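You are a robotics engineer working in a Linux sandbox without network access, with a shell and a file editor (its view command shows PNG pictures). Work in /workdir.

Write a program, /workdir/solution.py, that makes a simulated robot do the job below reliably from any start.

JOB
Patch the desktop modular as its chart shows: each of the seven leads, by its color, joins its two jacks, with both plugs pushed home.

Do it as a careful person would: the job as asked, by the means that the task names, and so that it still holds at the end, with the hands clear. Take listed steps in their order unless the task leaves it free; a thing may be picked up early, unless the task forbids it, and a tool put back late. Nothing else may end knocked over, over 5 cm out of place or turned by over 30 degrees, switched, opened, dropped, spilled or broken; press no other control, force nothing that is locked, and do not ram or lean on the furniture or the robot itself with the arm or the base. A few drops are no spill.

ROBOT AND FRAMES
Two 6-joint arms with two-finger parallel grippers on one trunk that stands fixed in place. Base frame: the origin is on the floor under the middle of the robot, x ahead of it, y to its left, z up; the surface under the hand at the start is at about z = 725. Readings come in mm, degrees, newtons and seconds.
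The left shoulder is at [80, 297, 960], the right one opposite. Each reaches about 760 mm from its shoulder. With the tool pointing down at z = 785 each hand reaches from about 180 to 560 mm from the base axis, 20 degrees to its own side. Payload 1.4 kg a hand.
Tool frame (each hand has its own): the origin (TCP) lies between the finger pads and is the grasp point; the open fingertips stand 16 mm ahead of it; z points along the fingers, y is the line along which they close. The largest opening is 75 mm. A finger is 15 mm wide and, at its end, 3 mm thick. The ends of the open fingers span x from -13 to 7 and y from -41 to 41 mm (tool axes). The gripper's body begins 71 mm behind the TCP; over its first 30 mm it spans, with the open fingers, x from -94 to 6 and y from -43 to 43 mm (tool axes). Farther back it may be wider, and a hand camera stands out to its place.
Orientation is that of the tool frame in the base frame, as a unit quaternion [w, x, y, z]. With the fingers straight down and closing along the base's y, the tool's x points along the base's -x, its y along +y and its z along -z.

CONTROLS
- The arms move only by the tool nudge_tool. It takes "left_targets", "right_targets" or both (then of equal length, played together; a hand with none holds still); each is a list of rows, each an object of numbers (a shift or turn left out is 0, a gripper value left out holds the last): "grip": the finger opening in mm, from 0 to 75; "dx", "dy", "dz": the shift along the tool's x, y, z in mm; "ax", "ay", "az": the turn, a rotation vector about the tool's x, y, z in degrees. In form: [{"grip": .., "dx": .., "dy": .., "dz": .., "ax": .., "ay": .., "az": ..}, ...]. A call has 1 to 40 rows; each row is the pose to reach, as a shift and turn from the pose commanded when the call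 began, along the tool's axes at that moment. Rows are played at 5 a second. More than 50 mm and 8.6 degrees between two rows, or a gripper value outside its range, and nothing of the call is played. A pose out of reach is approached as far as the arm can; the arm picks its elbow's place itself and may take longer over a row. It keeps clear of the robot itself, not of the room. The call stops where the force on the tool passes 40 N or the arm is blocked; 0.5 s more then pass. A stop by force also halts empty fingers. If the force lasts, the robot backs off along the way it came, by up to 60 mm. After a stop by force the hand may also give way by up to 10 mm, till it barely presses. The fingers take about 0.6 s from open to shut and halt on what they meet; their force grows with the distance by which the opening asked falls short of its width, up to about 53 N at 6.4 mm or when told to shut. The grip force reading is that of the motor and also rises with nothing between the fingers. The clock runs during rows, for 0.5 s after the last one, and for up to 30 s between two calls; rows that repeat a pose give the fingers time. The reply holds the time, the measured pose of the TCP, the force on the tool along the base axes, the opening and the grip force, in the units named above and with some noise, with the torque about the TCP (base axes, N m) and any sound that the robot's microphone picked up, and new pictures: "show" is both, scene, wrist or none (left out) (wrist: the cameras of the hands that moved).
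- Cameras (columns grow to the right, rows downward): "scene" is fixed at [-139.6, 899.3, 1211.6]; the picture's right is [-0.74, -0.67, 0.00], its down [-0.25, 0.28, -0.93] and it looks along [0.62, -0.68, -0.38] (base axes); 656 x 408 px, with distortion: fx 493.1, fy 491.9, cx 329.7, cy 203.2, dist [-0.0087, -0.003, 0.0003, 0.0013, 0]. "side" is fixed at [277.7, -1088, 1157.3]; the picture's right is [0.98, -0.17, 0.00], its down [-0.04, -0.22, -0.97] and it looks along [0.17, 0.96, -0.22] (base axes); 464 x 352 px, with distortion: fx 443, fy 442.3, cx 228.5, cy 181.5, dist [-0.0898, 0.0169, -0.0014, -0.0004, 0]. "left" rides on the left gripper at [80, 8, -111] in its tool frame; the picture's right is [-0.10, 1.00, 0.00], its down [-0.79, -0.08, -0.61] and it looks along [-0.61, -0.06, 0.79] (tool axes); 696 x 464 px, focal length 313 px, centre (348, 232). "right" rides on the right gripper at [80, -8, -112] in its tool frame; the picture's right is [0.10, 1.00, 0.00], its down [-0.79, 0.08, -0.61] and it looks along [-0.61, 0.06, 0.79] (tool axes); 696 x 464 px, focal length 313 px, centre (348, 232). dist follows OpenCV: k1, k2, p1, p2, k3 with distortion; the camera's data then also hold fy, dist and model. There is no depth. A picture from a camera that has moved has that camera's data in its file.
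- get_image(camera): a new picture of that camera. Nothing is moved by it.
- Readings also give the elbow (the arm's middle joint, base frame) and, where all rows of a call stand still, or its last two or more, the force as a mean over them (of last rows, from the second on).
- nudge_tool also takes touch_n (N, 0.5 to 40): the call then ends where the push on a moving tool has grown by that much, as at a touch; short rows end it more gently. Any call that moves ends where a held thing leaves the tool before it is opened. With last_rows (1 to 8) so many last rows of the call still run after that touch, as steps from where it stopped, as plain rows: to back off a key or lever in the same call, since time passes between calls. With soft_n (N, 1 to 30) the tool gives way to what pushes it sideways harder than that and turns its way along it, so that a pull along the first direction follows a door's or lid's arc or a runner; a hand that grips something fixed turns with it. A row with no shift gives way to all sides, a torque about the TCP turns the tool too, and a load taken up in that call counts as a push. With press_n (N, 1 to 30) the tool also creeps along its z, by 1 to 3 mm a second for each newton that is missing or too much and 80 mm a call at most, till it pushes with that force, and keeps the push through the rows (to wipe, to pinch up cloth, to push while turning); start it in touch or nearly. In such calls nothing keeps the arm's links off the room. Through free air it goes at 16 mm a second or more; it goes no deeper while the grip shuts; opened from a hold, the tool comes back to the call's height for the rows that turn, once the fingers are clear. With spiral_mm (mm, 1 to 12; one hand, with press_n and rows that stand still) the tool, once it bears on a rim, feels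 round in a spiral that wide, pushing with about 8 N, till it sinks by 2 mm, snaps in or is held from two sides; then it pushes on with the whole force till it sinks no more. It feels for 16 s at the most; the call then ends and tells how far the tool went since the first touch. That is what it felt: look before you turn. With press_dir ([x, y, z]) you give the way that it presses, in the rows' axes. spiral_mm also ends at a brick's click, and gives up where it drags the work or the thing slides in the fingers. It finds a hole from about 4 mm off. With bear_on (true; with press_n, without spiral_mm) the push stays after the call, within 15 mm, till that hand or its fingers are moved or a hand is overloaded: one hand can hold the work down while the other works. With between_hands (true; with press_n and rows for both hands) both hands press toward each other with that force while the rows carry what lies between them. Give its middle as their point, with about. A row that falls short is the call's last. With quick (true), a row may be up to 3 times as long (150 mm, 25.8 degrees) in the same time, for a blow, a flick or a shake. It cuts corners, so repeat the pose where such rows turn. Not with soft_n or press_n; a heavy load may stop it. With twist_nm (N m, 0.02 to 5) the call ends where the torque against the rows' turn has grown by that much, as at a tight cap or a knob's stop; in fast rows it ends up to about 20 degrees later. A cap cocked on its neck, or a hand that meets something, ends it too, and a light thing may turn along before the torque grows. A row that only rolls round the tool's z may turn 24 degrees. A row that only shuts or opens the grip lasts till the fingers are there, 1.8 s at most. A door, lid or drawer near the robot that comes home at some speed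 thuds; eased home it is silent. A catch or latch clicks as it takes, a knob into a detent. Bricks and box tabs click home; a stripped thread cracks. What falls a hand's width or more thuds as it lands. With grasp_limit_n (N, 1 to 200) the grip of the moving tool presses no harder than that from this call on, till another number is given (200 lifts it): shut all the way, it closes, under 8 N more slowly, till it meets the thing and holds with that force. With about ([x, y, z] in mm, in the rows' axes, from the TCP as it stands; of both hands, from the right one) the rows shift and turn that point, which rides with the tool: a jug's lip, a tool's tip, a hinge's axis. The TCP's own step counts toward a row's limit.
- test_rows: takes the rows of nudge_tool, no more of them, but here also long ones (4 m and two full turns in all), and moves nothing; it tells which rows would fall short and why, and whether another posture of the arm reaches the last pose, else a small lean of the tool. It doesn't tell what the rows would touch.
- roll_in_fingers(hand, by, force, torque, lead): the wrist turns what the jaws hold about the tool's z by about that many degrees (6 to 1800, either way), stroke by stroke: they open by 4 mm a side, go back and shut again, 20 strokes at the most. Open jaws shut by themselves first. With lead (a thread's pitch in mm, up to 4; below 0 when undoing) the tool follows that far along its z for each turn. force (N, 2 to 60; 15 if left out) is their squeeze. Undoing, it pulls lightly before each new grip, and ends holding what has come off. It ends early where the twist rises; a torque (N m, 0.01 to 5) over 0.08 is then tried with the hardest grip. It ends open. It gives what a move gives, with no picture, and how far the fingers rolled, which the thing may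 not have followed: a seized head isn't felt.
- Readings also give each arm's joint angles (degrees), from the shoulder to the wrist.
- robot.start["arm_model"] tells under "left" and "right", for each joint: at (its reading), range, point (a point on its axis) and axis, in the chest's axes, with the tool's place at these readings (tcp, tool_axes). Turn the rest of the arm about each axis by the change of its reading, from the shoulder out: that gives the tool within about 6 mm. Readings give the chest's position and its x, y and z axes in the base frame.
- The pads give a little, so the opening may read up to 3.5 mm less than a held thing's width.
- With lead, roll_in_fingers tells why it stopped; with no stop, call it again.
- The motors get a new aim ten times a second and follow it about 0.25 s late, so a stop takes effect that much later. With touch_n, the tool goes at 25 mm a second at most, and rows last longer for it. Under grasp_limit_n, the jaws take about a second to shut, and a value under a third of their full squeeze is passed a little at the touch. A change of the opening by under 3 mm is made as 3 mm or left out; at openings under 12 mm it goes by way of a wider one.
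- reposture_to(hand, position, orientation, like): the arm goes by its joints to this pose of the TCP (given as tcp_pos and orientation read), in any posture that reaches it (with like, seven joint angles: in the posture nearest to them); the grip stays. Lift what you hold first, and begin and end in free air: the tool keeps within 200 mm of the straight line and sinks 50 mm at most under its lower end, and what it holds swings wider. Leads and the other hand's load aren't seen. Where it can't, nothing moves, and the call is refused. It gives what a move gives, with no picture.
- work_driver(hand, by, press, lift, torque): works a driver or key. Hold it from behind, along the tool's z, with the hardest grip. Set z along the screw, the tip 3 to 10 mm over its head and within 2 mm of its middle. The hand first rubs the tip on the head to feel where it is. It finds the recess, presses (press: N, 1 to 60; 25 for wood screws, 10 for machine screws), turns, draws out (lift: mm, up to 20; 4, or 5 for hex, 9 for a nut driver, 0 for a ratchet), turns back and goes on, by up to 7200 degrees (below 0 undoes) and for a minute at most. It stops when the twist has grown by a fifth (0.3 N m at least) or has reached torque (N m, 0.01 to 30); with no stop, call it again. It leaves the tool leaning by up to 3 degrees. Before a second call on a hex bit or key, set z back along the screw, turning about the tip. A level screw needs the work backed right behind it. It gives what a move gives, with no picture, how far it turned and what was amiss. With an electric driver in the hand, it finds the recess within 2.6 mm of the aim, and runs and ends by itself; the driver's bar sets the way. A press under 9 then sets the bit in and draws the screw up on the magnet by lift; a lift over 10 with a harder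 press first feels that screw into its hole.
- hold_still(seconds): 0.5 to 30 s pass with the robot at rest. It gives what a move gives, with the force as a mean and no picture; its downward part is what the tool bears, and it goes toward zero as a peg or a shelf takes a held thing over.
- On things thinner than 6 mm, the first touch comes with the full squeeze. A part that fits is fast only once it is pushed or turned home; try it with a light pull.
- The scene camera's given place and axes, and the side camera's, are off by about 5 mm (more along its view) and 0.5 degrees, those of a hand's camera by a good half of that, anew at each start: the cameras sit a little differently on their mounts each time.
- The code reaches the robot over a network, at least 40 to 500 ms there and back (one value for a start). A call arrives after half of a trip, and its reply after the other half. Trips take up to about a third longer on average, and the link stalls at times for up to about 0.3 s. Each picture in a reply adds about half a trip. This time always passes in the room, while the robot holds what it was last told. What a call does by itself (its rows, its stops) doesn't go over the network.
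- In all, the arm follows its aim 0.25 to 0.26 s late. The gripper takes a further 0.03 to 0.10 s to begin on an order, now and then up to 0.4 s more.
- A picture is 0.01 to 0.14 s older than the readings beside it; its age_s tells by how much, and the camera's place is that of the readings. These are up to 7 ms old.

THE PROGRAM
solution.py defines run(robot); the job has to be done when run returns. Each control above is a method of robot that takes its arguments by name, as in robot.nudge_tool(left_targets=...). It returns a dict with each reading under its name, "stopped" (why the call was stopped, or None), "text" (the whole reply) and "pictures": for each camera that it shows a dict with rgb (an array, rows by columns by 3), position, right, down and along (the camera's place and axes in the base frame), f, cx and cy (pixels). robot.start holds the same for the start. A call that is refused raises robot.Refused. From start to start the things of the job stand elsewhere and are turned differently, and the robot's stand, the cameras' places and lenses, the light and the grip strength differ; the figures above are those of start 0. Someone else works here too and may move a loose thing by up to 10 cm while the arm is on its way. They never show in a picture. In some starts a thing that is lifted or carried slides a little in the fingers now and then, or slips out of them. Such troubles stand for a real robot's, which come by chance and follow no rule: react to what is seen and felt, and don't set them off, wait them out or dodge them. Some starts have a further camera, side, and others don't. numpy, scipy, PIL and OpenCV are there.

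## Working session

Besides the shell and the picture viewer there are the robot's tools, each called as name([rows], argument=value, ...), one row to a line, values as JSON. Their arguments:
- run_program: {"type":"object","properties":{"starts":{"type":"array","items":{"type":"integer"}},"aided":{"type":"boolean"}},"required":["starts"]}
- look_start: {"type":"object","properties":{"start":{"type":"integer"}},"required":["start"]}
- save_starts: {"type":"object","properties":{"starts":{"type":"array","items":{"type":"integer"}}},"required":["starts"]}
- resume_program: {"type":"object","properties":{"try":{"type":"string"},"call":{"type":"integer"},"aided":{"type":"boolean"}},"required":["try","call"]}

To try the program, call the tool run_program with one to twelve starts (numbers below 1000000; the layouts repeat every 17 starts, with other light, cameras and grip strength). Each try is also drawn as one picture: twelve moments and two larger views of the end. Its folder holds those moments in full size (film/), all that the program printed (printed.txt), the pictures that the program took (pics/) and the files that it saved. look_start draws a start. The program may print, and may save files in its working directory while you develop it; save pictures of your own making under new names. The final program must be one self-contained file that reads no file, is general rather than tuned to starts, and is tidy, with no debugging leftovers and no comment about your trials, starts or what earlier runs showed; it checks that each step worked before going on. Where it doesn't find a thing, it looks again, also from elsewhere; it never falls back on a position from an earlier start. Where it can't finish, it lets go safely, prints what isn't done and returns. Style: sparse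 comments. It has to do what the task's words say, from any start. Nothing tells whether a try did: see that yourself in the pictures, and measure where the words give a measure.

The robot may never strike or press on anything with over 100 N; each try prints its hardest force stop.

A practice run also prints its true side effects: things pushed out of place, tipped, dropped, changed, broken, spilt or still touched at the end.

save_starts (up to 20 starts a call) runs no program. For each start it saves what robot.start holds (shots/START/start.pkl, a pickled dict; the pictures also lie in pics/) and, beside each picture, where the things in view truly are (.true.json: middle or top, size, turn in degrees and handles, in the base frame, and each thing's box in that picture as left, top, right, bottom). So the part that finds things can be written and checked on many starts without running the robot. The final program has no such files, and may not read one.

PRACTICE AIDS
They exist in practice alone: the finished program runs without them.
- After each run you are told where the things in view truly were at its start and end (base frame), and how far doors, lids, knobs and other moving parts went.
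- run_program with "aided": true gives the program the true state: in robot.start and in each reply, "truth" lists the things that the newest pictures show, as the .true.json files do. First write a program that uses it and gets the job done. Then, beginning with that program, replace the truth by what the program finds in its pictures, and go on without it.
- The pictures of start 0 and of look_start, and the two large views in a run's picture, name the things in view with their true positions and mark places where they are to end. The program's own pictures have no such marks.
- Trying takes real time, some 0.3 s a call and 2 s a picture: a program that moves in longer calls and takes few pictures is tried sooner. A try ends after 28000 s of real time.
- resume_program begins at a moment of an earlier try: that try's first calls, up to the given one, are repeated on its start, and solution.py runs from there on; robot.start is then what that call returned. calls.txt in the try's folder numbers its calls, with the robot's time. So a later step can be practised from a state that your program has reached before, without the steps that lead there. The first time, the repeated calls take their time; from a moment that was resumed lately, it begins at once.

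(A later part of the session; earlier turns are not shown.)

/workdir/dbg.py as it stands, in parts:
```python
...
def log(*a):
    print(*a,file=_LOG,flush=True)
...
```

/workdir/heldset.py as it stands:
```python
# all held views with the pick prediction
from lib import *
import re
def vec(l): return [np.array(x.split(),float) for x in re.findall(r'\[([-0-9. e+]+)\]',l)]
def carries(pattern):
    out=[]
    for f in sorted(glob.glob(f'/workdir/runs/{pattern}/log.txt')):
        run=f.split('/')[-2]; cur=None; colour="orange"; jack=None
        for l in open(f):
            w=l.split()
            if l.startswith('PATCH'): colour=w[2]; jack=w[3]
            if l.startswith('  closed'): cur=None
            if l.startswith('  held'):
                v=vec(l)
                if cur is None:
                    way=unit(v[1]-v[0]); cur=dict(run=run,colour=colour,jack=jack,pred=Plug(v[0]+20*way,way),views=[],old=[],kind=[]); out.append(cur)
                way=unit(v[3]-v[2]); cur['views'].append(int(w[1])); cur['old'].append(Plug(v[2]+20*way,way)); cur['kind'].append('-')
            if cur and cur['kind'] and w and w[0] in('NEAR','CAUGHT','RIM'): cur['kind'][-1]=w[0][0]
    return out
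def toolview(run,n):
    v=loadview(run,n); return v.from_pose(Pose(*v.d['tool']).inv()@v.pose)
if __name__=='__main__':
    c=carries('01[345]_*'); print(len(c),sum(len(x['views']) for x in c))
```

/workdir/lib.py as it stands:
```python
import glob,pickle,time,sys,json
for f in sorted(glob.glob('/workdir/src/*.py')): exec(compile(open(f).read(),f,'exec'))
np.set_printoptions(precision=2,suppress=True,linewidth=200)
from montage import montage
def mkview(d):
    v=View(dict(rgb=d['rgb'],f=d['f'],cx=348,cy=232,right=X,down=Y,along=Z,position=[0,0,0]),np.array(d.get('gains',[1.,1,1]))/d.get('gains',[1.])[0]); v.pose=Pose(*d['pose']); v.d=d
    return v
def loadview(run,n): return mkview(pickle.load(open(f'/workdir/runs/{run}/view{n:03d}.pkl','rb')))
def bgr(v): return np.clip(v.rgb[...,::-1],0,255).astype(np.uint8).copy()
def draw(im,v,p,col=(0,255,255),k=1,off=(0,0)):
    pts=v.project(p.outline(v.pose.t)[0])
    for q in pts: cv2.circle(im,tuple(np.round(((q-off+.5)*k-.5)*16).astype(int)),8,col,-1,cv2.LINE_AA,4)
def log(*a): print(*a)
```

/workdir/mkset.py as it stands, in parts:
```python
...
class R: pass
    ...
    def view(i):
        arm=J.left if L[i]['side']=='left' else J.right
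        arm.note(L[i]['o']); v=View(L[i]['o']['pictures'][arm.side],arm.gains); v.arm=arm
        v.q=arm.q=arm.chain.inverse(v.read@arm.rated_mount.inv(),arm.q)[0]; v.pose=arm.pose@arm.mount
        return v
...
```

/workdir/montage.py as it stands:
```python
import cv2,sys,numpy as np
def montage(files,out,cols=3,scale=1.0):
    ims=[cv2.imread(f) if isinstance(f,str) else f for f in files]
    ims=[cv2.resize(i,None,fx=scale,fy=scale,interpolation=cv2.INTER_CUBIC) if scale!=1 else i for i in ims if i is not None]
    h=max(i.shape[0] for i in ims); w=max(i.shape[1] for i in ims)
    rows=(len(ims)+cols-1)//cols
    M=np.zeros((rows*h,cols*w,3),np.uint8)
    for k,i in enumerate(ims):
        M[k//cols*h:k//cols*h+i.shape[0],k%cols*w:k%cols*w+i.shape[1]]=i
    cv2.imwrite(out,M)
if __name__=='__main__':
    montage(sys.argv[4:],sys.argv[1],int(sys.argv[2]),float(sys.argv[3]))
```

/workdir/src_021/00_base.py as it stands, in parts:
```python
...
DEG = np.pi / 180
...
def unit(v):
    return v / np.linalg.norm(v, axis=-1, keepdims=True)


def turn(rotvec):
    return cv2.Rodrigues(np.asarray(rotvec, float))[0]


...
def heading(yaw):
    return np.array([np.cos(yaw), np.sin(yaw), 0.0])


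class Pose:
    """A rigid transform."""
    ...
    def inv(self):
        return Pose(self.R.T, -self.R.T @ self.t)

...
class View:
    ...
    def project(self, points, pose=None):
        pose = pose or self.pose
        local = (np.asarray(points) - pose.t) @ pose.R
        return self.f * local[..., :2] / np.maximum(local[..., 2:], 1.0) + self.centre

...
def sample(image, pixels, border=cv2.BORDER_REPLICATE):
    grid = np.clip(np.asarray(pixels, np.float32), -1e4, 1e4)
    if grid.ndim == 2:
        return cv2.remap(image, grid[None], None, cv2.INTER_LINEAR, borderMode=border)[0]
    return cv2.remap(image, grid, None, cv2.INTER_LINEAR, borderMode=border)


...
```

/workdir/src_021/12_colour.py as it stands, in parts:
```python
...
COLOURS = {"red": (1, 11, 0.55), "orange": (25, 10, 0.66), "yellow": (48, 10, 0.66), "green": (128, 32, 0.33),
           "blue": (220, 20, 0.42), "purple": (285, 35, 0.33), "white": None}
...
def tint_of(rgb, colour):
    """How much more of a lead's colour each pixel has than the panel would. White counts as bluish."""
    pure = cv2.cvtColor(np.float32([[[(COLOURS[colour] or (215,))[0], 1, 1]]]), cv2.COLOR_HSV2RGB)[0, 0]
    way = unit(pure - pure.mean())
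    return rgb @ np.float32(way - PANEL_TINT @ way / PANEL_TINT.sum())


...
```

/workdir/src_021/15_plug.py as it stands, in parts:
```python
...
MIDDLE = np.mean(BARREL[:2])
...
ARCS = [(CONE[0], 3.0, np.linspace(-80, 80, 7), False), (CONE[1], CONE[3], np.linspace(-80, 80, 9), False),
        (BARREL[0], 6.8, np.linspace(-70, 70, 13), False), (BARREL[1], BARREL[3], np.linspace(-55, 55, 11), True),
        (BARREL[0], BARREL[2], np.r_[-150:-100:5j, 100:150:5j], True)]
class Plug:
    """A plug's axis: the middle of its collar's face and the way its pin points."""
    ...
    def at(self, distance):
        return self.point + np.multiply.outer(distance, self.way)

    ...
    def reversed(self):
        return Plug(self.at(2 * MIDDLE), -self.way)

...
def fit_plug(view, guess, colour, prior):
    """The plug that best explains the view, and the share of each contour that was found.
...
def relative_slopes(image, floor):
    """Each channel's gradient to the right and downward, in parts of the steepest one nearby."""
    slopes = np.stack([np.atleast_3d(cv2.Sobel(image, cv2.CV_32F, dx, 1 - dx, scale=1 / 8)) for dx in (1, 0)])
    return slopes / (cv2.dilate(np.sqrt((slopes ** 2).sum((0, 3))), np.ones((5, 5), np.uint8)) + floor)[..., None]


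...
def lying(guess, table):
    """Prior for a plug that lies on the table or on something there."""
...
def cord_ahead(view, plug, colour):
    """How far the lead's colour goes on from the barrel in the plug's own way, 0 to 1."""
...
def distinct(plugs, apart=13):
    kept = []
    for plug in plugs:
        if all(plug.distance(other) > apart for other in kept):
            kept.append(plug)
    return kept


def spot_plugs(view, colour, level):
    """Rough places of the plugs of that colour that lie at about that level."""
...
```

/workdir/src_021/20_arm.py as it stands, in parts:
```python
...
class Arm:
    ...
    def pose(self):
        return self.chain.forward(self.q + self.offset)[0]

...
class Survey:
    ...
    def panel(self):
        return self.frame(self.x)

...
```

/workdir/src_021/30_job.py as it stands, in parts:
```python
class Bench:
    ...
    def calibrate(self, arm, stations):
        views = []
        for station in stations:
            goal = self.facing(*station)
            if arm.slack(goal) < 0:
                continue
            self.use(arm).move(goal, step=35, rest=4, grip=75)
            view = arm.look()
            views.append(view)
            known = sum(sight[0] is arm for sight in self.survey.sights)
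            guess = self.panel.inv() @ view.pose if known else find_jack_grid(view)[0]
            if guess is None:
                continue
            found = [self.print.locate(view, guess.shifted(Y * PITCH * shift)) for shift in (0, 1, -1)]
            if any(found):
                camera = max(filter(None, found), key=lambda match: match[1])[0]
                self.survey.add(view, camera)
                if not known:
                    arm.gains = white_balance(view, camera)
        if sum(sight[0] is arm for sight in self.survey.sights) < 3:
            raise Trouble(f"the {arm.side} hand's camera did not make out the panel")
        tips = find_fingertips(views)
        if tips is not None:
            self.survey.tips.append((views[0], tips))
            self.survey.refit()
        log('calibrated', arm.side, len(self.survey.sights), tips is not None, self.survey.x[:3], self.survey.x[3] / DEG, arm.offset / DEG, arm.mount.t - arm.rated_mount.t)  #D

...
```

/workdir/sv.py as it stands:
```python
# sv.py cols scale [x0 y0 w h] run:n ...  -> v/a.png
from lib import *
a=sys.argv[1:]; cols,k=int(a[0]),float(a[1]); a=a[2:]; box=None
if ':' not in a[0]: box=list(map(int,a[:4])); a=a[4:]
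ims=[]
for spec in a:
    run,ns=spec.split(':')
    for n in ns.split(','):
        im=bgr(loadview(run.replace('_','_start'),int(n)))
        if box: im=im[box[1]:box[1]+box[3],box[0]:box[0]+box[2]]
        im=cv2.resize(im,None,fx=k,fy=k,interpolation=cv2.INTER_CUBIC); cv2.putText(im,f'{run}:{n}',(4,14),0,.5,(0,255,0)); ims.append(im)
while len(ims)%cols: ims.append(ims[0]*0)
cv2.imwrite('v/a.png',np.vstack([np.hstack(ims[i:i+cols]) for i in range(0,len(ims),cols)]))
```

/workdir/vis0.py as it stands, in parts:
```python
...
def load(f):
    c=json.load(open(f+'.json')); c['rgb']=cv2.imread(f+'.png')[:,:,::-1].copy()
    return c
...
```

```bash
cd /workdir; awk '/^PATCH 1714/,/^PATCH 1897/' runs/022_start213/log.txt | grep -v 'creep\|cand' | cut -c1-190 | head -80; cat t24.py
```

```text
PATCH 1714 yellow 13 left [-108.99 -335.87  -38.58] -77 [20, 20, -5, -5] roll -12
 hover 150 yellow [-104.22 -348.47  -33.7 ] yaw -73.8 pitch -1.2 moved [  4.04 -12.85   4.89] ease 31.51463262788587
  above [ 0.37  0.34 -6.25] [0.5 1.3 0.7]
  down [-0.29  2.32 -2.33] [-1.1  1.4  2.9]
  closed 12.6 [ 0.21  2.71 -2.23] [-2.   3.5  2.9]
  fit [3.8 0.2 0.7] 12.7
  held 151 12.6 pred [ 2.98  0.   12.28] [-35.82   0.    43.82] seen [ 2.19  0.   11.66] [-34.44   0.    45.68]
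  local True [ 0.53  0.59 -0.75]
  fit [ 3.1 -0.2  0.8] 14.9
  held 152 12.6 pred [ 2.98  0.   12.28] [-35.82   0.    43.82] seen [ 2.51  0.   11.35] [-34.52   0.    44.95]
  local True [ 1.05  0.8  -0.56]
  NEAR [-5.69  0.06  1.75] [-6.23 -0.48  3.3 ]
  TOUCH [-1.6   0.21 -0.68]
   press 3 [8.22 1.1  6.52] [-1.9  0.4  0.5]
  ENTER False [8.22 1.1  6.52]
  fit [ 7.6 -1.   0. ] 15.6
  held 153 12.6 pred [ 2.98  0.   12.28] [-35.82   0.    43.82] seen [ 3.32  0.   11.19] [-30.99   0.    47.56]
  local True [ 0.77  0.62 -0.82]
  NEAR [-8.15  0.64 -1.16] [-8.46 -0.22 -3.97]
  TOUCH [ 3.42 -1.27  3.19]
   press 3 [ 8.45 -2.77  7.04] [-5.3  1.4  3.3]
  ENTER False [ 8.45 -2.77  7.04]
  fit [2.8 0.3 0.6] 15.6
  held 154 12.4 pred [ 2.98  0.   12.28] [-35.82   0.    43.82] seen [ 2.19  0.   11.85] [-35.04   0.    45.23]
  local True [ 0.78  0.5  -0.59]
  NEAR [-7.48  0.94 -0.14] [-6.23  1.37  5.31]
  TOUCH [-0.57 -1.52  1.44]
   press 3 [ 7.74 -1.17  7.77] [-1.9  1.6  1.2]
  ENTER False [ 7.74 -1.17  7.77]
  fit [ 5.9 -1.3  0.6] 15.8
  held 155 12.4 pred [ 2.98  0.   12.28] [-35.82   0.    43.82] seen [ 3.24  0.   10.65] [-32.12   0.    46.  ]
  local True [ 1.22  0.63 -0.74]
  NEAR [-5.04 -2.41  2.24] [-6.72 -3.6   1.28]
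  TOUCH [-0.02 -0.72  1.18]
   press 3 [ 7.44 -2.13  6.78] [-3.4  1.   2.2]
  ENTER False [ 7.44 -2.13  6.78]
  fit [ 2.8 -0.1  0.8] 15.4
  held 156 12.4 pred [ 2.98  0.   12.28] [-35.82   0.    43.82] seen [ 2.4   0.   11.45] [-34.79   0.    44.88]
  local True [ 1.02  0.6  -0.63]
  NEAR [-7.69 -0.41  0.16] [-5.94 -0.37  3.87]
  TOUCH [ 0.25 -0.72  1.89]
   press 3 [6.59 0.82 6.18] [-3.2  0.2  0.5]
  ENTER False [6.59 0.82 6.18]
  fit [ 5.3 -0.8  0.5] 16.5
  held 157 12.4 pred [ 2.98  0.   12.28] [-35.82   0.    43.82] seen [ 3.05  0.   11.1 ] [-32.66   0.    46.1 ]
  local True [ 0.9   0.7  -0.86]
  NEAR [-6.17 -1.98  1.59] [-6.44 -2.87  0.43]
  TOUCH [-2.44 -0.81  0.12]
   press 3 [ 5.06 -0.71  5.72] [-2.8  0.1  1. ]
  ENTER False [ 5.06 -0.71  5.72]
TROUBLE the yellow plug did not go into its jack
   lay 20 [  3.14  -3.34 -17.83] [-4.8  6.9  1.3]
   lay 16 [  2.06  -1.66 -13.9 ] [-4.6  7.1  2. ]
   lay 12 [ 1.45 -1.25 -9.9 ] [-4.8  6.9  1.7]
   lay 8 [ 0.95 -0.64 -7.81] [-4.9  6.4  1.5]
   lay 4 [-1.19  2.39 -7.38] [-1.7  0.9  1.8]
   lay 0 [-0.42  0.91 -2.4 ] [-1.5  1.8  1.9]
   lay -4 [-0.81  1.1  -2.23] [-1.3  2.4  4.2]
PATCH 1897 yellow 13 left [-111.8  -337.33  -35.55] -76 [20, 20, -5, -5] roll -12
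# overlay of the logged held fit and of the jack: t24.py cols run:n,n
from heldset import *
ims=[]
for spec in sys.argv[2:]:
  run,ns=spec.split(':'); run=run.replace('_','_start')
  for n in map(int,ns.split(',')):
    l=[l for l in open(f'runs/{run}/log.txt') if l.startswith(f'  held {n} ')][0]; w=vec(l); way=unit(w[3]-w[2]); p=Plug(w[2]+20*way,way)
    v=toolview(run,n)
    c=np.round(v.project(np.array([-14,0,19.]))).astype(int); off=c-[30,45]; k=6
    im=cv2.resize((np.clip(v.rgb[off[1]:off[1]+80,off[0]:off[0]+60,::-1]/255,0,1)**.65*255).astype(np.uint8),None,fx=k,fy=k,interpolation=cv2.INTER_CUBIC)
    draw(im,v,p,(0,255,255),k,off); cv2.putText(im,f'{spec.split(":")[0]}:{n}',(4,14),0,.5,(0,255,0)); ims.append(im)
cols=int(sys.argv[1])
while len(ims)%cols: ims.append(ims[0]*0)
cv2.imwrite('v/a.png',np.vstack([np.hstack(ims[i:i+cols]) for i in range(0,len(ims),cols)]))
```

```bash
cd /workdir; python3 sv.py 2 1.0 022_213:150,151,152,153 && cp v/a.png v/b.png; python3 t24.py 4 022_213:151,152,153,154
```

```text
(no output)
```

View /workdir/v/b.png

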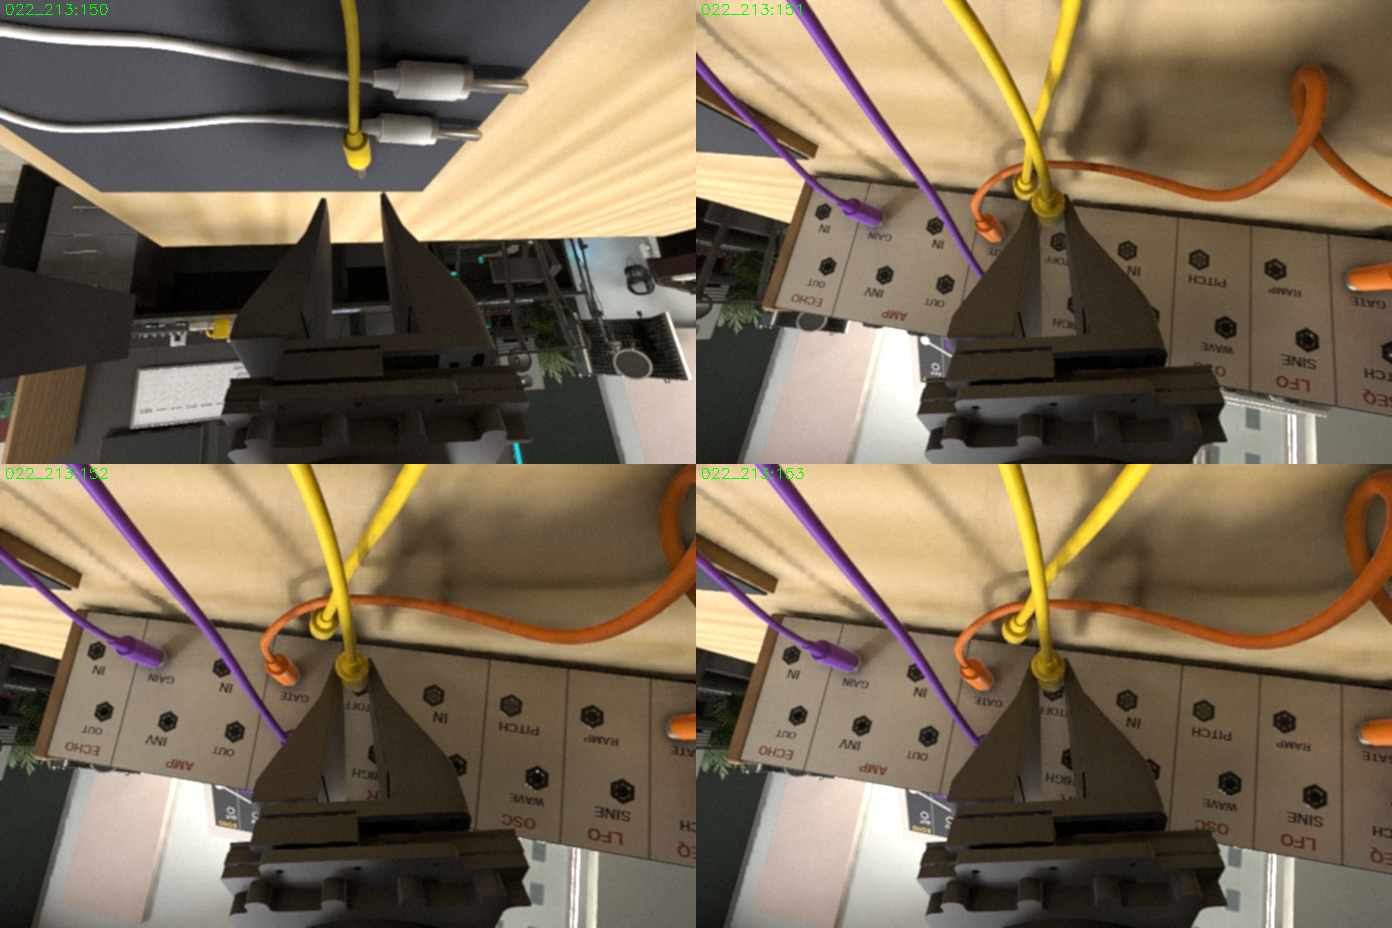

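View /workdir/v/a.png

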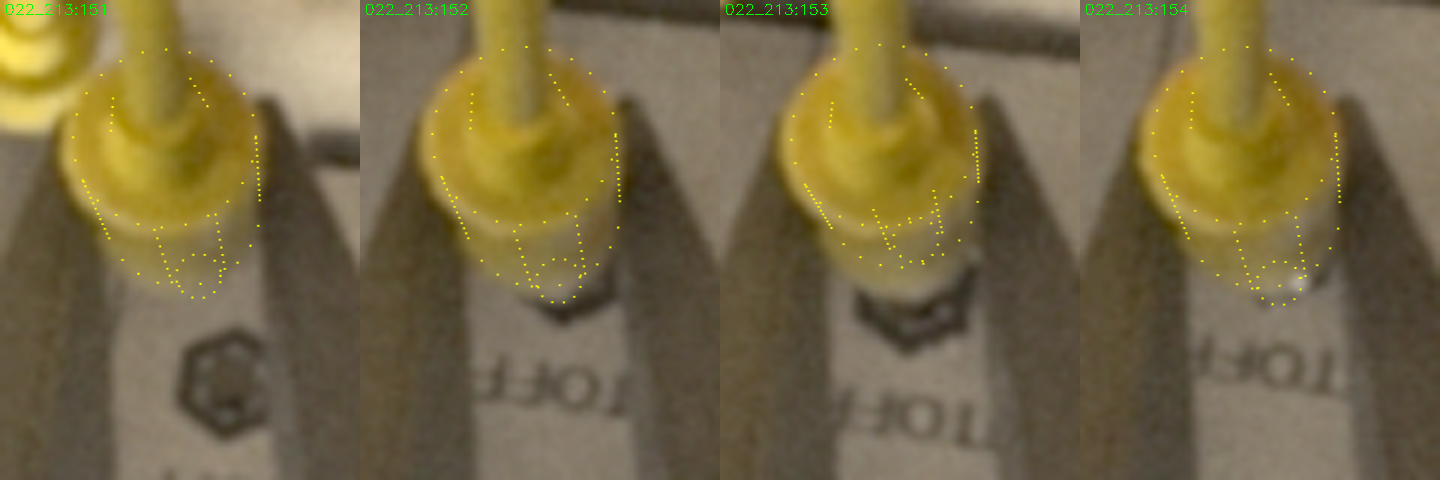

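```bash
cd /workdir; cat heldset.py t29.py; ls runs | tail -30; du -sh runs; df -h /workdir | tail -1
```

```text
# all held views with the pick prediction
from lib import *
import re
def vec(l): return [np.array(x.split(),float) for x in re.findall(r'\[([-0-9. e+]+)\]',l)]
def carries(pattern):
    out=[]
    for f in sorted(glob.glob(f'/workdir/runs/{pattern}/log.txt')):
        run=f.split('/')[-2]; cur=None; colour="orange"; jack=None
        for l in open(f):
            w=l.split()
            if l.startswith('PATCH'): colour=w[2]; jack=w[3]
            if l.startswith('  closed'): cur=None
            if l.startswith('  held'):
                v=vec(l)
                if cur is None:
                    way=unit(v[1]-v[0]); cur=dict(run=run,colour=colour,jack=jack,pred=Plug(v[0]+20*way,way),views=[],old=[],kind=[]); out.append(cur)
                way=unit(v[3]-v[2]); cur['views'].append(int(w[1])); cur['old'].append(Plug(v[2]+20*way,way)); cur['kind'].append('-')
            if cur and cur['kind'] and w and w[0] in('NEAR','CAUGHT','RIM'): cur['kind'][-1]=w[0][0]
    return out
def toolview(run,n):
    v=loadview(run,n); return v.from_pose(Pose(*v.d['tool']).inv()@v.pose)
if __name__=='__main__':
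    c=carries('01[345]_*'); print(len(c),sum(len(x['views']) for x in c))
from heldset import *
import lib; lib.log=lambda *a:None
D=pickle.load(open('heldS.pkl','rb')); rows=[]; t=time.time()
for d in D[::2]:
    h=Plug(*d['pred']); P=[fit_held(toolview(d['run'],d['views'][j]),d["colour"],h,float(sys.argv[1])) for j in (0,1,d['k'])]
    rows.append([(p.at(29.7)-h.at(29.7))@np.cross(p.way,Y) for p in P]+[(p.point-d['mouth'])@np.cross(p.way,Y) for p in P]+[(P[0].point-h.point)@h.way])
r=np.array(rows); print(np.median(r,0),np.percentile(abs(r[:,0]-r[:,1]),[50,80,95]),np.percentile(abs(r[:,5]),[50,80,95]),(time.time()-t)/r.size*7/3)
017_start101
017_start111
017_start112
017_start114
017_start115
017_start116
018_start101
018_start112
018_start114
018_start115
019_start111
020_start111
020_start112
021_start204
021_start205
021_start206
021_start207
021_start208
021_start209
021_start210
021_start211
022_start212
022_start213
022_start214
022_start215
022_start216
022_start217
022_start218
022_start219
022_start220
11G	runs
/dev/vda        252G   13G   69G  16% /
```

```bash
cd /workdir; cat > ds.py <<'E'
# successful insertions with the true slide from the gap
from heldset import *
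def build(pat):
    out=[]
    for f in sorted(glob.glob(f'/workdir/runs/{pat}/log.txt')):
        run=f.split('/')[-2]; cur=None
        for l in open(f):
            w=l.split()
            if not w: continue
            if l.startswith('PATCH'): cur=dict(run=run,colour=w[2],jack=int(w[3]),side=w[4],views=[],seen=[],enter=[],caught=None,gap=None); out.append(cur)
            if cur is None: continue
            if l.startswith(' hover'): cur['hover']=int(w[1]); cur['hz']=vec(l)[0][2]; cur['moved']=vec(l)[1]
            if l.startswith('  down'): cur['down']=vec(l)
            if l.startswith('  held'):
                v=vec(l); way=unit(v[1]-v[0]); cur['pred']=(v[0]+20*way,way); way=unit(v[3]-v[2]); cur['views'].append(int(w[1])); cur['seen'].append((v[2]+20*way,way))
            if l.startswith('  ENTER'): cur['enter'].append(w[1]=='True')
            if l.startswith('  CAUGHT'): cur['caught']=vec(l)[1]
            if l.startswith('TROUBLE'): cur=None; continue
            if l.startswith(' GAP') and cur['gap'] is None and cur['caught'] is not None:
                q={x[0]:float(x[1:]) for x in w[-7:-1]}
                cur['gap']=-vec(l)[0][0] if q['b']>.5 and q['f']+q['r']+q['c']>1.6 else np.nan
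    for d in out:
        d['slide']=np.nan
        if d['gap'] is not None:
            p,h=Plug(*d['seen'][-1]),Plug(*d['pred'])
            d['slide']=29.7-d['gap']-d['caught'][0]+(p.point-h.point)@h.way
    return [d for d in out if d['views']]
if __name__=='__main__':
    D=build('02[12]_*'); s=np.array([d['slide'] for d in D]); print(len(D),np.isfinite(s).sum(),np.nanpercentile(s,[1,5,25,50,75,95,99]))
    for d in D:
        if not abs(d['slide'])<3.5: print(d['run'],d['colour'],d['jack'],d['side'],d['hover'],round(d['hz'],1),d['moved'],d['down'][0],''.join('xi'[e] for e in d['enter']),round(d['slide'],1))
E
python3 ds.py
```

```text
246 235 [-2.18 -1.43  0.21  1.36  2.23  3.9   5.23]
021_start205 purple 5 left 74 -30.5 [-5.1   0.69  3.64] [-0.39 -1.41  1.51] i 5.0
021_start206 green 2 left 54 -34.6 [-2.8  -2.9   2.21] [ 1.37 -0.1   0.47] i 5.3
021_start206 purple 5 left 75 -32.0 [-2.38  1.67 -0.84] [-0.61  0.33 -0.35] i 3.9
021_start207 orange 9 left 25 -32.3 [-1.89 -3.05  0.94] [3.18 1.07 1.08] i 4.4
021_start207 purple 5 left 74 -34.6 [-5.62  1.5   5.7 ] [-1.3   0.03 -0.53] i 3.8
021_start207 white 6 left 88 -32.7 [-6.48  0.5   0.91] [ 0.65 -0.79 -0.14] i 3.5
021_start207 yellow 13 left 102 -32.2 [1.02 1.3  2.98] [-0.4  -0.16  0.59] i 3.7
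021_start208 orange 9 left 26 -34.0 [-0.02 -1.32 -0.54] [0.55 0.32 1.23] i 4.7
021_start208 purple 5 left 75 -31.6 [-3.67  0.77  4.82] [0.83 0.05 1.76] i 3.5
022_start213 orange 9 left 19 -34.4 [-1.44 -0.52  0.8 ] [-0.98  0.92 -0.3 ] i 5.4
022_start213 red 0 left 33 -34.6 [-2.61  1.81  4.98] [ 4.99  3.3  -0.32] i nan
022_start213 red 0 left 63 -34.4 [-2.83  3.63  1.89] [1.49 0.58 0.16] xxxxxx nan
022_start213 purple 16 right 91 -42.1 [ 3.89 -8.84  1.96] [-0.23  1.96 -5.13] xxxixx nan
022_start213 purple 16 right 101 -41.0 [ 4.83 -8.21 -1.11] [-0.01  2.55 -4.97] ixxxxi nan
022_start213 purple 16 right 112 -41.0 [ 2.54 -7.35  0.2 ] [ 0.33  2.15 -4.57] xxxixi nan
022_start213 yellow 13 left 135 -48.1 [4.9  3.15 0.05] [-1.34  1.13 -0.92] i nan
022_start213 yellow 13 left 150 -33.7 [  4.04 -12.85   4.89] [-0.29  2.32 -2.33] xxxxxx nan
022_start213 yellow 13 left 160 -33.2 [  4.6  -11.35   2.3 ] [-0.46  2.24 -1.5 ] xxxxxx nan
022_start213 red 0 left 306 -33.7 [-5.48 -0.25  5.94] [ 0.33  1.31 -0.22] xxxxxx nan
022_start213 red 11 left 336 -45.4 [ 2.94 -2.09 -0.75] [  3.16   0.62 -15.94] x nan
022_start214 green 2 left 54 -36.5 [-1.21 -0.42 -0.25] [ 0.07 -0.32 -0.46] i 3.7
022_start214 purple 16 left 82 -40.3 [ 7.16 -6.97 -4.35] [ 0.58  0.11 -6.1 ] ixxixx nan
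022_start214 purple 16 left 93 -31.3 [-7.21  1.2   2.77] [-0.75  0.45  0.36] i 3.9
022_start215 purple 16 right 85 -35.2 [-6.39  3.22  7.47] [-0.43 -0.43  0.92] i 4.1
022_start216 orange 14 left 19 -34.0 [-1.91  0.43 -1.52] [3.07 0.6  0.86] i 4.4
022_start216 orange 9 left 26 -33.0 [-2.71 -1.27  0.39] [-0.22 -0.28 -0.3 ] i 4.2
022_start216 blue 15 left 68 -33.4 [-3.3  -2.33  2.49] [1.73 0.87 1.05] i 5.3
022_start218 red 0 left 33 -35.2 [-1.57  1.45  0.99] [0.68 1.02 1.65] i 4.0
022_start218 purple 5 left 75 -31.2 [-3.75  1.36  4.41] [ 1.26 -0.45  0.39] i 4.0
022_start218 yellow 1 left 110 -28.6 [6.2  1.35 4.36] [1.51 0.29 0.24] i 3.6
```

```bash
cd /workdir; cat > t30.py <<'E'
from ds import *
import lib
def volume(view,colour,grasped,P,S,L):
    shading, tinting = relative_slopes(np.log(view.smooth + 15), 0.04), relative_slopes(tint_of(view.smooth, colour), 1.5)
    pitches, slides, lifts = np.meshgrid(P,S,L, indexing="ij")
    up = np.cross(grasped.way, Y)
    def placed(pitch, slide, lift):
        way = turn(Y * pitch * DEG) @ grasped.way
        return Plug(grasped.at(MIDDLE + slide) + lift * up - MIDDLE * way, way)
    shifts = np.outer(slides[0], grasped.way) + np.outer(lifts[0], up)
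    score=np.zeros((len(ARCS),)+pitches.shape,np.float32)
    for i,pitch in enumerate(P):
        plug = placed(pitch, 0, 0)
        side = unit(np.cross(plug.way, view.pose.t - plug.point))
        for k,(along, radius, angles, coloured) in enumerate(ARCS):
            out = np.outer(np.cos(angles * DEG), np.cross(side, plug.way)) + np.outer(np.sin(angles * DEG), side)
            points = plug.at(along) + radius * out
            normals = unit(view.project(points + 0.1 * out) - view.project(points))
            pixels = view.project(points + shifts[:, None])
            slope = sum(np.atleast_3d(sample(field, pixels)) * normal[:, None] for field, normal in zip(tinting if coloured else shading, normals.T))
            score[k,i]= ((slope.clip(None, 0) if coloured else slope) ** 2).sum((1, 2)).reshape(score.shape[2:])
    return score
if __name__=='__main__':
  P,S,L=np.arange(-12,12.1,1.5),np.arange(-20,14.1,2),np.arange(-10,10.1,.25)
  D=build('02[12]_*'); R=[]
  for d in D:
    sc=volume(toolview(d['run'],d['views'][0]),d['colour'],Plug(*d['pred']),P,S,L).sum(0)
    i=np.unravel_index(sc.argmax(),sc.shape); R.append((d['slide'],P[i[0]],S[i[1]],L[i[2]],sc.max(),sc[:,10].max()))
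    if not abs(d['slide'])<10 or abs(S[i[1]])>8: print(d['run'],d['colour'],d['side'],d['views'][0],np.round(R[-1],1))
  R=np.array(R); c=np.array([d['colour'] for d in D])
  for k in COLOURS: e=(R[:,2]-R[:,0])[c==k]; print(k,np.nanpercentile(e,[5,25,50,75,95]))
E
time python3 t30.py
```

```text
022_start212 white left 89 [ 3.1 -4.5 12.  -5.5 12.3 11.5]
022_start213 red left 34 [ nan -3.   6.  -5.8 18.1 16.2]
022_start213 red left 64 [  nan -12.   12.    0.8  15.1  14.1]
022_start213 purple right 92 [ nan -1.5 -6.   3.  13.8 12.9]
022_start213 purple right 102 [ nan  0.  -6.   3.  15.9 14.9]
022_start213 purple right 113 [  nan   1.5 -10.    4.5  13.3  12.2]
022_start213 yellow left 136 [ nan  1.5 -4.   1.5 17.5 16.4]
022_start213 yellow left 151 [ nan  6.  -6.   2.8 16.6 14.7]
022_start213 yellow left 161 [ nan  3.  -4.   1.2 17.7 15.9]
022_start213 yellow left 258 [ 2.9 -1.5 10.  -3.5 21.1 17.2]
022_start213 red left 307 [  nan -10.5   6.   -3.   14.9  14. ]
022_start213 red left 337 [ nan 12.   4.  -2.8  6.2  6. ]
022_start214 purple left 83 [  nan   1.5 -12.    6.5  10.3   8.6]
022_start215 purple right 86 [ 4.1 -4.5 10.  -4.2 18.8 16.9]
red [-0.74  0.59  1.56  2.98  4.32]
orange [-1.02  0.38  1.13  1.85  2.85]
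yellow [-1.61  0.7   1.6   2.38  4.18]
green [-0.82  0.18  1.38  2.95  5.49]
blue [-1.58 -0.69  0.6   2.24  4.65]
purple [-2.11 -0.02  1.71  2.8   3.7 ]
white [-5.41 -1.79 -0.85  0.19  3.28]
real	1m0.383s
user	0m56.708s
sys	0m3.444s
```

```bash
cd /workdir; cat > t31.py <<'E'
# stereo of look-down and hover views against the monocular height
from ds import *
import lib
def campose(run,n): return Pose(*pickle.load(open(f'runs/{run}/view{n:03d}.pkl','rb'))['pose'])
def side(run,n): return pickle.load(open(f'runs/{run}/view{n:03d}.pkl','rb'))['side']
D={(d['run'],d['hover']):d for d in build('02[12]_*')}; R=[]
for f in sorted(glob.glob('runs/02[12]_*/log.txt')):
    run=f.split('/')[-2]; cands=[]; first=None
    for l in open(f):
        w=l.split()
        if l.startswith('calibrated'): panel=Pose(turn(Z*float(l.split(']')[1].split()[0])*DEG),vec(l)[0])
        if l.startswith('   cand'): cands.append((int(w[1]),vec(l)[0],float(l.split(']')[1].split()[0])))
        if l.startswith('PATCH'): first=[c for c in cands if np.allclose(c[1],vec(l)[0],atol=.011)][-1]
        if l.startswith(' hover') and (run,int(w[1])) in D:
            d=D[run,int(w[1])]; yaw=float(w[w.index('yaw')+1])*DEG
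            a=panel(first[1])+MIDDLE*heading(first[2]*DEG); b=panel(vec(l)[0])+MIDDLE*heading(yaw)
            ca,cb=campose(run,first[0]).t,campose(run,int(w[1])).t
            ra,rb=unit(a-ca),unit(b-cb)
            s=np.linalg.lstsq(np.array([ra,-rb]).T,b-a,rcond=None)[0]; miss=np.linalg.norm(a+s[0]*ra-b-s[1]*rb)
            R.append((a[2]-panel.t[2],b[2]-panel.t[2],(b+s[1]*rb)[2]-panel.t[2],miss,np.degrees(np.arccos(ra@rb)),s[1]*rb@heading(yaw),d['slide'],side(run,first[0])==d['side'],d['side']=='left',d['down'][0][2]))
            if not abs(d['slide'])<4.5: print(run,d['colour'],d['side'],np.round(R[-1],1))
R=np.array(R,float); np.save('stereo.npy',R)
m=(R[:,1]>-43)&np.isfinite(R[:,6])
for name,k in (('same left',m&(R[:,7]==1)&(R[:,8]==1)),('same right',m&(R[:,7]==1)&(R[:,8]==0)),('other',m&(R[:,7]==0))):
    print(name,k.sum()); print(np.percentile(np.c_[R[k][:,:7],R[k,6]-R[k,5]],[5,25,50,75,95],axis=0))
E
python3 t31.py
```

```text
021_start205 purple left [-34.2 -30.5 -34.1   0.3  29.7   5.1   5.    1.    1.    1.5]
021_start206 green left [-36.8 -34.6 -36.9   1.2  50.4   3.5   5.3   1.    1.    0.5]
021_start208 orange left [-33.5 -34.  -35.    0.1  44.6   1.4   4.7   1.    1.    1.2]
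022_start213 orange left [-35.2 -34.4 -35.7   0.7  26.3   1.7   5.4   1.    1.   -0.3]
022_start213 red left [-39.6 -34.6 -34.8   1.3  29.3   0.3   nan   1.    1.   -0.3]
022_start213 red left [-36.3 -34.4 -13.5   4.2   3.3 -28.1   nan   1.    1.    0.2]
022_start213 purple right [-44.  -42.1 -34.7   0.4  44.7 -11.9   nan   1.    0.   -5.1]
022_start213 purple right [-39.9 -41.  -34.8   0.5  49.1 -10.8   nan   1.    0.   -5. ]
022_start213 purple right [-41.2 -41.  -35.5   0.9  48.3  -9.    nan   1.    0.   -4.6]
022_start213 yellow left [-48.1 -48.1 -43.3   0.5  37.4  -7.6   nan   0.    1.   -0.9]
022_start213 yellow left [-38.6 -33.7 -26.    5.7  57.2 -13.1   nan   0.    1.   -2.3]
022_start213 yellow left [-35.5 -33.2 -26.3   4.9  58.8 -11.3   nan   0.    1.   -1.5]
022_start213 red left [-39.6 -33.7 -30.4   1.6  34.1  -4.7   nan   1.    1.   -0.2]
022_start213 red left [-44.6 -45.4 -44.3   1.9  39.4  -1.8   nan   1.    1.  -15.9]
022_start214 purple left [-36.  -40.3 -32.7   1.6  35.2 -11.7   nan   1.    1.   -6.1]
022_start216 blue left [-35.9 -33.4 -35.4   1.4  49.6   3.    5.3   1.    1.    1. ]
same left 155
[[-41.76 -37.04 -37.44   0.08  26.94  -2.03  -1.01  -2.16]
 [-38.54 -36.02 -36.47   0.43  29.11  -0.26   0.5   -0.47]
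 [-36.08 -34.87 -35.63   0.77  31.51   0.98   1.54   0.52]
 [-34.18 -33.5  -34.74   1.22  44.89   2.25   2.49   1.53]
 [-31.32 -31.44 -31.98   1.91  52.52   4.05   4.06   3.11]]
same right 46
[[-44.47 -37.24 -40.73   0.14  24.94  -1.24  -1.84  -5.92]
 [-39.89 -36.32 -38.1    0.54  29.71   0.54  -0.24  -2.52]
 [-37.58 -35.76 -37.     0.96  35.53   1.92   0.59  -1.01]
 [-34.6  -35.19 -35.98   1.41  42.24   2.86   1.65   0.04]
 [-32.89 -34.4  -35.09   1.95  46.81   7.17   2.66   1.38]]
other 33
[[-40.61 -32.85 -33.17   0.34  30.17  -9.89  -1.54  -2.88]
 [-37.79 -31.34 -31.78   1.64  33.27  -7.25  -0.12  -0.72]
 [-35.17 -30.69 -30.01   2.63  52.27  -0.63   1.     1.33]
 [-33.86 -29.96 -26.15   4.72  70.22   1.07   2.2    8.47]
 [-32.49 -28.54 -22.78   7.18  75.65   2.63   3.27  12.39]]
```

```bash
cd /workdir; grep -n 'cand.*blue' runs/022_start213/log.txt | cut -c1-150 | head -20; python3 sv.py 2 1.0 022_213:176,177,139,36
```

```text
14:   cand 9 blue [-101.91  368.31  -45.82] 1 b1.0 c0.8 p0.5 f1.0 r0.6 t0.7 1.0 True
15:   cand 9 blue [-135.37  366.47  -39.84] -180 b1.0 c0.0 p0.6 f0.0 r1.0 t0.2 -1.0 True
16:   cand 9 blue [-99.49 330.41 -45.81] 0 b1.0 c0.5 p0.4 f0.9 r0.5 t0.8 1.0 True
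17:   cand 9 blue [-132.81  328.74  -40.11] -178 b1.0 c0.0 p0.5 f0.0 r0.7 t0.4 -1.0 True
37:   cand 10 blue [-98.35 373.33 -44.32] 1 b1.0 c0.9 p0.5 f0.9 r0.6 t0.3 1.0 True
38:   cand 10 blue [-129.81  370.38  -42.68] -179 b1.0 c0.0 p0.6 f0.0 r1.0 t0.1 -1.0 True
39:   cand 10 blue [-97.24 333.56 -41.52] 1 b1.0 c0.8 p0.5 f1.0 r0.6 t0.7 1.0 True
40:   cand 10 blue [-129.24  330.78  -40.01] -180 b1.0 c0.0 p0.4 f0.0 r1.0 t0.2 -1.0 True
1415:   cand 176 blue [-193.39  325.95  -39.01] 176 b0.6 c0.0 p0.4 f0.0 r0.5 t0.0 0.92 True
1416:   cand 177 blue [-194.83  326.57  -38.89] 178 b0.7 c0.1 p0.1 f0.0 r0.4 t0.0 0.92 True
1417:   cand 181 blue [-156.01  323.66  -48.05] -3 b1.0 c0.0 p0.5 f0.4 r0.6 t0.2 0.25 True
1418:   cand 181 blue [-188.02  320.66  -47.94] -177 b0.5 c0.0 p0.5 f0.2 r0.8 t0.4 -0.28 True
1419:   cand 182 blue [-161.75  316.46  -48.06] -9 b0.6 c0.0 p0.8 f0.1 r0.6 t0.8 0.17 True
1423:   cand 195 blue [-158.23  323.34  -48.04] -2 b1.0 c0.0 p0.5 f0.3 r0.6 t0.3 0.31 True
1424:   cand 195 blue [-193.77  319.81  -44.4 ] -176 b0.5 c0.0 p0.4 f0.2 r0.9 t0.4 -0.33 True
1425:   cand 198 blue [-159.52  316.71  -48.07] -10 b0.6 c0.0 p0.6 f0.0 r0.6 t0.8 0.16 True
1429:   cand 209 blue [-158.81  323.12  -48.93] -3 b1.0 c0.0 p0.4 f0.3 r0.4 t0.3 0.38 True
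1430:   cand 209 blue [-194.61  322.33  -47.67] 178 b1.0 c0.0 p0.1 f0.1 r0.8 t0.1 -0.43 True
1431:   cand 212 blue [-160.43  317.22  -48.06] -9 b0.6 c0.0 p0.6 f0.2 r0.6 t0.8 0.17 True
1435:   cand 223 blue [-165.27  325.64  -42.44] 5 b0.6 c0.0 p0.3 f0.3 r0.4 t0.0 0.54 True
```

View /workdir/v/a.png

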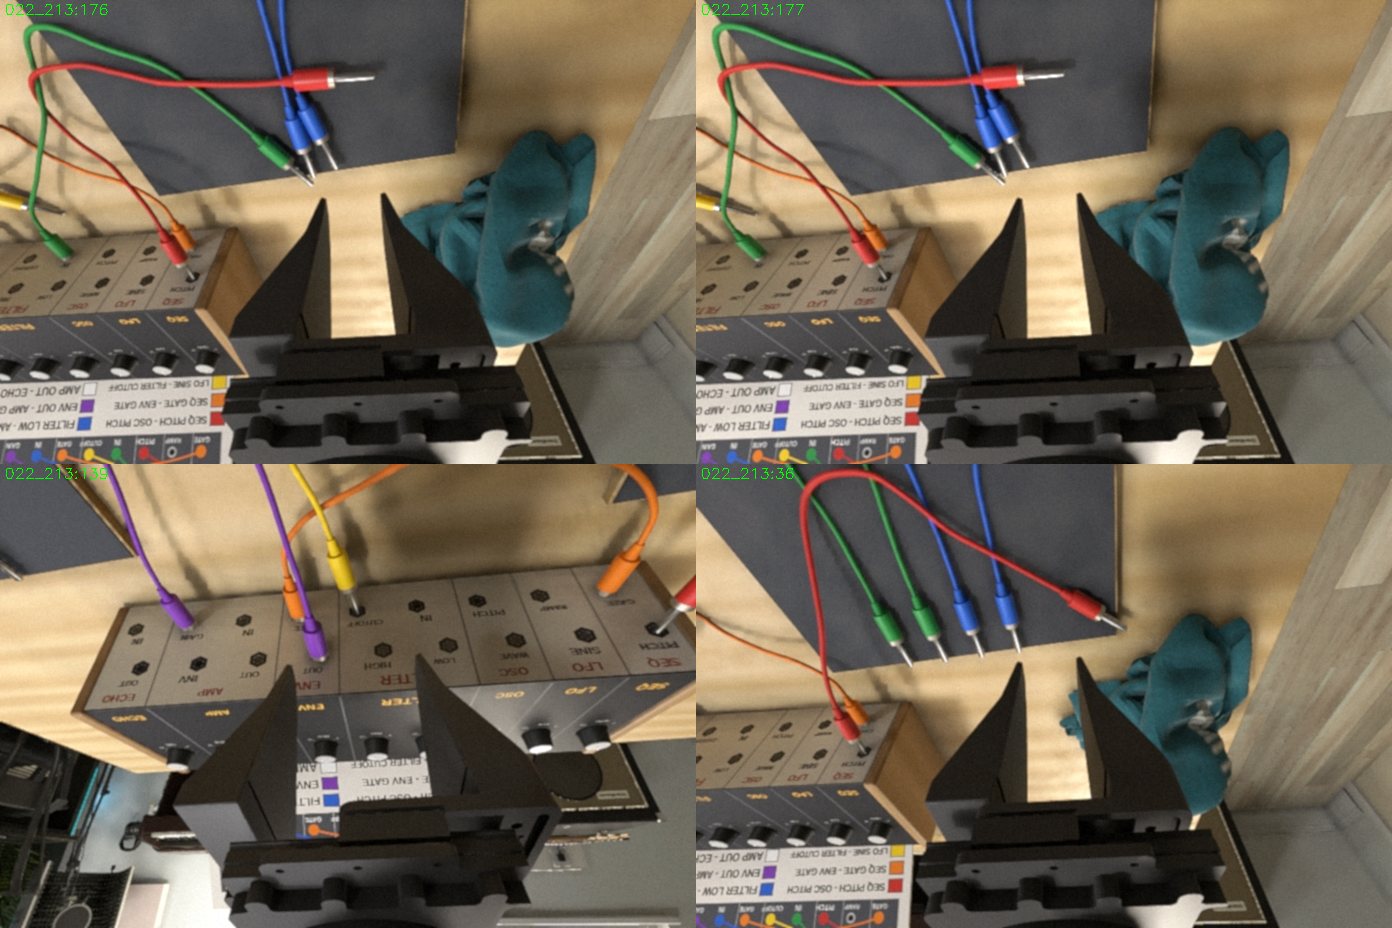

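```bash
cd /workdir; cat > t32.py <<'E'
from ds import *
run='022_start213'
l=[l for l in open(f'runs/{run}/log.txt') if l.startswith('calibrated')][-1]
panel=Pose(turn(Z*float(l.split(']')[1].split()[0])*DEG),vec(l)[0]); table=panel.t[2]-55
def Q(q): return ' '.join(f'{k[0]}{x:.1f}' for k,x in q.items())
for n in map(int,sys.argv[1:]):
    v=loadview(run,n); spots=spot_plugs(v,'blue',table+15); print(n,[(panel.inv()(s.point).round(),round(s.yaw/DEG)) for s in spots]); F=[]
    for s in spots:
      for g in (s,s.reversed()):
        for dy in (-12,-6,0,6,12):
          for dx in (-8,0,8):
            gg=Plug(g.at(dx)+dy*np.cross(Z,g.way),g.way); p,f=fit_plug(v,gg,'blue',lying(gg,table)); F.append((sum(f.values()),p,f,dx,dy))
    F.sort(key=lambda f:-f[0]); keep=distinct([f[1] for f in F],8)
    for t,p,f,dx,dy in F:
        if any(p is k for k in keep[:4]): print('  ',panel.inv()(p.point),round(p.yaw/DEG),Q(f),round(t,1),dx,dy,round(cord_ahead(v,p.reversed(),'blue')-cord_ahead(v,p,'blue'),2))
E
python3 t32.py 176 177 181 182 195 198
```

```text
176 [(array([-161.,  322.,  -40.]), -18)]
   [-161.53  323.4   -42.04] -10 b0.5 c0.4 p0.6 f0.4 r0.1 t0.4 2.4 0 0 -0.92
   [-163.77  332.58  -42.63] -7 b0.5 c0.0 p0.6 f0.2 r0.3 t0.7 2.3 -8 12 -0.92
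   [-150.69  323.98  -38.73] -14 b0.1 c0.6 p0.8 f0.0 r0.0 t0.4 1.9 8 6 -0.58
   [-167.2   320.24  -47.97] -9 b0.6 c0.0 p0.4 f0.1 r0.3 t0.3 1.7 -8 -6 -0.92
177 [(array([-195.,  329.,  -40.]), 168)]
   [-165.08  333.98  -42.24] -6 b0.5 c0.0 p0.6 f0.2 r0.3 t0.9 2.5 0 12 -0.92
   [-157.92  324.38  -42.04] -9 b0.4 c0.3 p0.6 f0.0 r0.0 t0.9 2.2 8 0 -0.83
   [-169.96  322.65  -42.88] -8 b0.6 c0.0 p0.4 f0.1 r0.2 t0.6 1.9 -8 -6 -0.92
   [-157.41  334.64  -39.25] -5 b0.4 c0.0 p0.6 f0.0 r0.3 t0.6 1.9 8 12 -0.83
181 [(array([-161.,  326.,  -40.]), 6)]
   [-156.17  323.67  -48.06] -3 b1.0 c0.0 p0.5 f0.4 r0.6 t0.4 3.0 0 0 0.25
   [-144.26  323.75  -48.05] -3 b0.7 c0.0 p0.5 f0.0 r0.7 t0.4 2.3 8 -6 0.0
   [-165.33  315.66  -40.57] 3 b0.3 c0.0 p0.5 f0.3 r0.2 t0.8 2.1 -8 -12 0.33
   [-150.79  336.21  -43.3 ] 10 b0.1 c0.4 p0.6 f0.0 r0.1 t0.8 2.1 8 12 0.28
182 [(array([-169.,  320.,  -40.]), -18)]
   [-162.71  321.25  -41.56] -12 b0.5 c0.5 p0.8 f0.3 r0.3 t0.8 3.2 0 6 0.02
   [-156.81  316.21  -48.06] -9 b0.6 c0.0 p0.8 f0.1 r0.7 t0.8 3.0 8 0 0.0
   [-170.23  317.06  -47.97] -10 b0.8 c0.0 p0.7 f0.2 r0.5 t0.7 2.9 -8 0 0.32
   [-214.35  325.54  -40.87] 168 b0.8 c0.5 p0.1 f0.2 r0.3 t0.0 1.9 8 6 0.58
195 [(array([-164.,  325.,  -40.]), 6)]
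   [-158.22  323.35  -48.04] -2 b1.0 c0.0 p0.5 f0.3 r0.6 t0.3 2.7 0 0 0.31
   [-145.77  323.48  -47.97] -2 b0.6 c0.0 p0.6 f0.0 r0.7 t0.4 2.4 8 -6 0.0
   [-162.91  315.45  -39.98] 3 b0.2 c0.0 p0.5 f0.2 r0.2 t0.9 2.0 0 -12 0.25
   [-197.34  320.22  -46.7 ] -175 b0.6 c0.1 p0.4 f0.2 r0.3 t0.3 1.9 8 0 -0.54
198 [(array([-168.,  320.,  -40.]), -18)]
   [-157.34  320.63  -42.27] -12 b0.4 c0.5 p0.9 f0.0 r0.1 t1.0 3.0 8 6 0.0
   [-155.53  316.58  -48.03] -8 b0.6 c0.0 p0.8 f0.1 r0.7 t0.7 2.9 8 0 0.0
   [-170.34  318.41  -45.49] -10 b0.7 c0.0 p0.6 f0.2 r0.5 t0.8 2.9 -8 0 0.3
   [-197.28  331.78  -41.24] 157 b0.1 c0.5 p0.5 f0.0 r0.6 t0.3 2.0 8 -6 -0.17
```

```bash
cd /workdir; cat > t33.py <<'E'
from ds import *
run='022_start213'
l=[l for l in open(f'runs/{run}/log.txt') if l.startswith('calibrated')][-1]
panel=Pose(turn(Z*float(l.split(']')[1].split()[0])*DEG),vec(l)[0]); table=panel.t[2]-55
ims=[]
for n,P in ((176,[(-161.5,323.4,-42,-10),(-163.8,332.6,-42.6,-7)]),(182,[(-162.7,321.2,-41.6,-12)])):
    v=loadview(run,n); ps=[Plug(panel(p[:3]),heading(p[3]*DEG)) for p in P]
    c=v.project(ps[0].point).astype(int); off=np.maximum(c-[80,90],0); k=4
    im=cv2.resize(bgr(v)[off[1]:off[1]+170,off[0]:off[0]+160],None,fx=k,fy=k,interpolation=cv2.INTER_CUBIC)
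    for p in ps: draw(im,v,p,(0,255,255),k,off); print(cord_ahead(v,p,'blue'),cord_ahead(v,p.reversed(),'blue'))
    ims.append(im)
cv2.imwrite('v/a.png',np.hstack(ims))
E
python3 t33.py
```

```text
1.0 0.083333336
0.9166667 0.0
0.9855314 1.0
```

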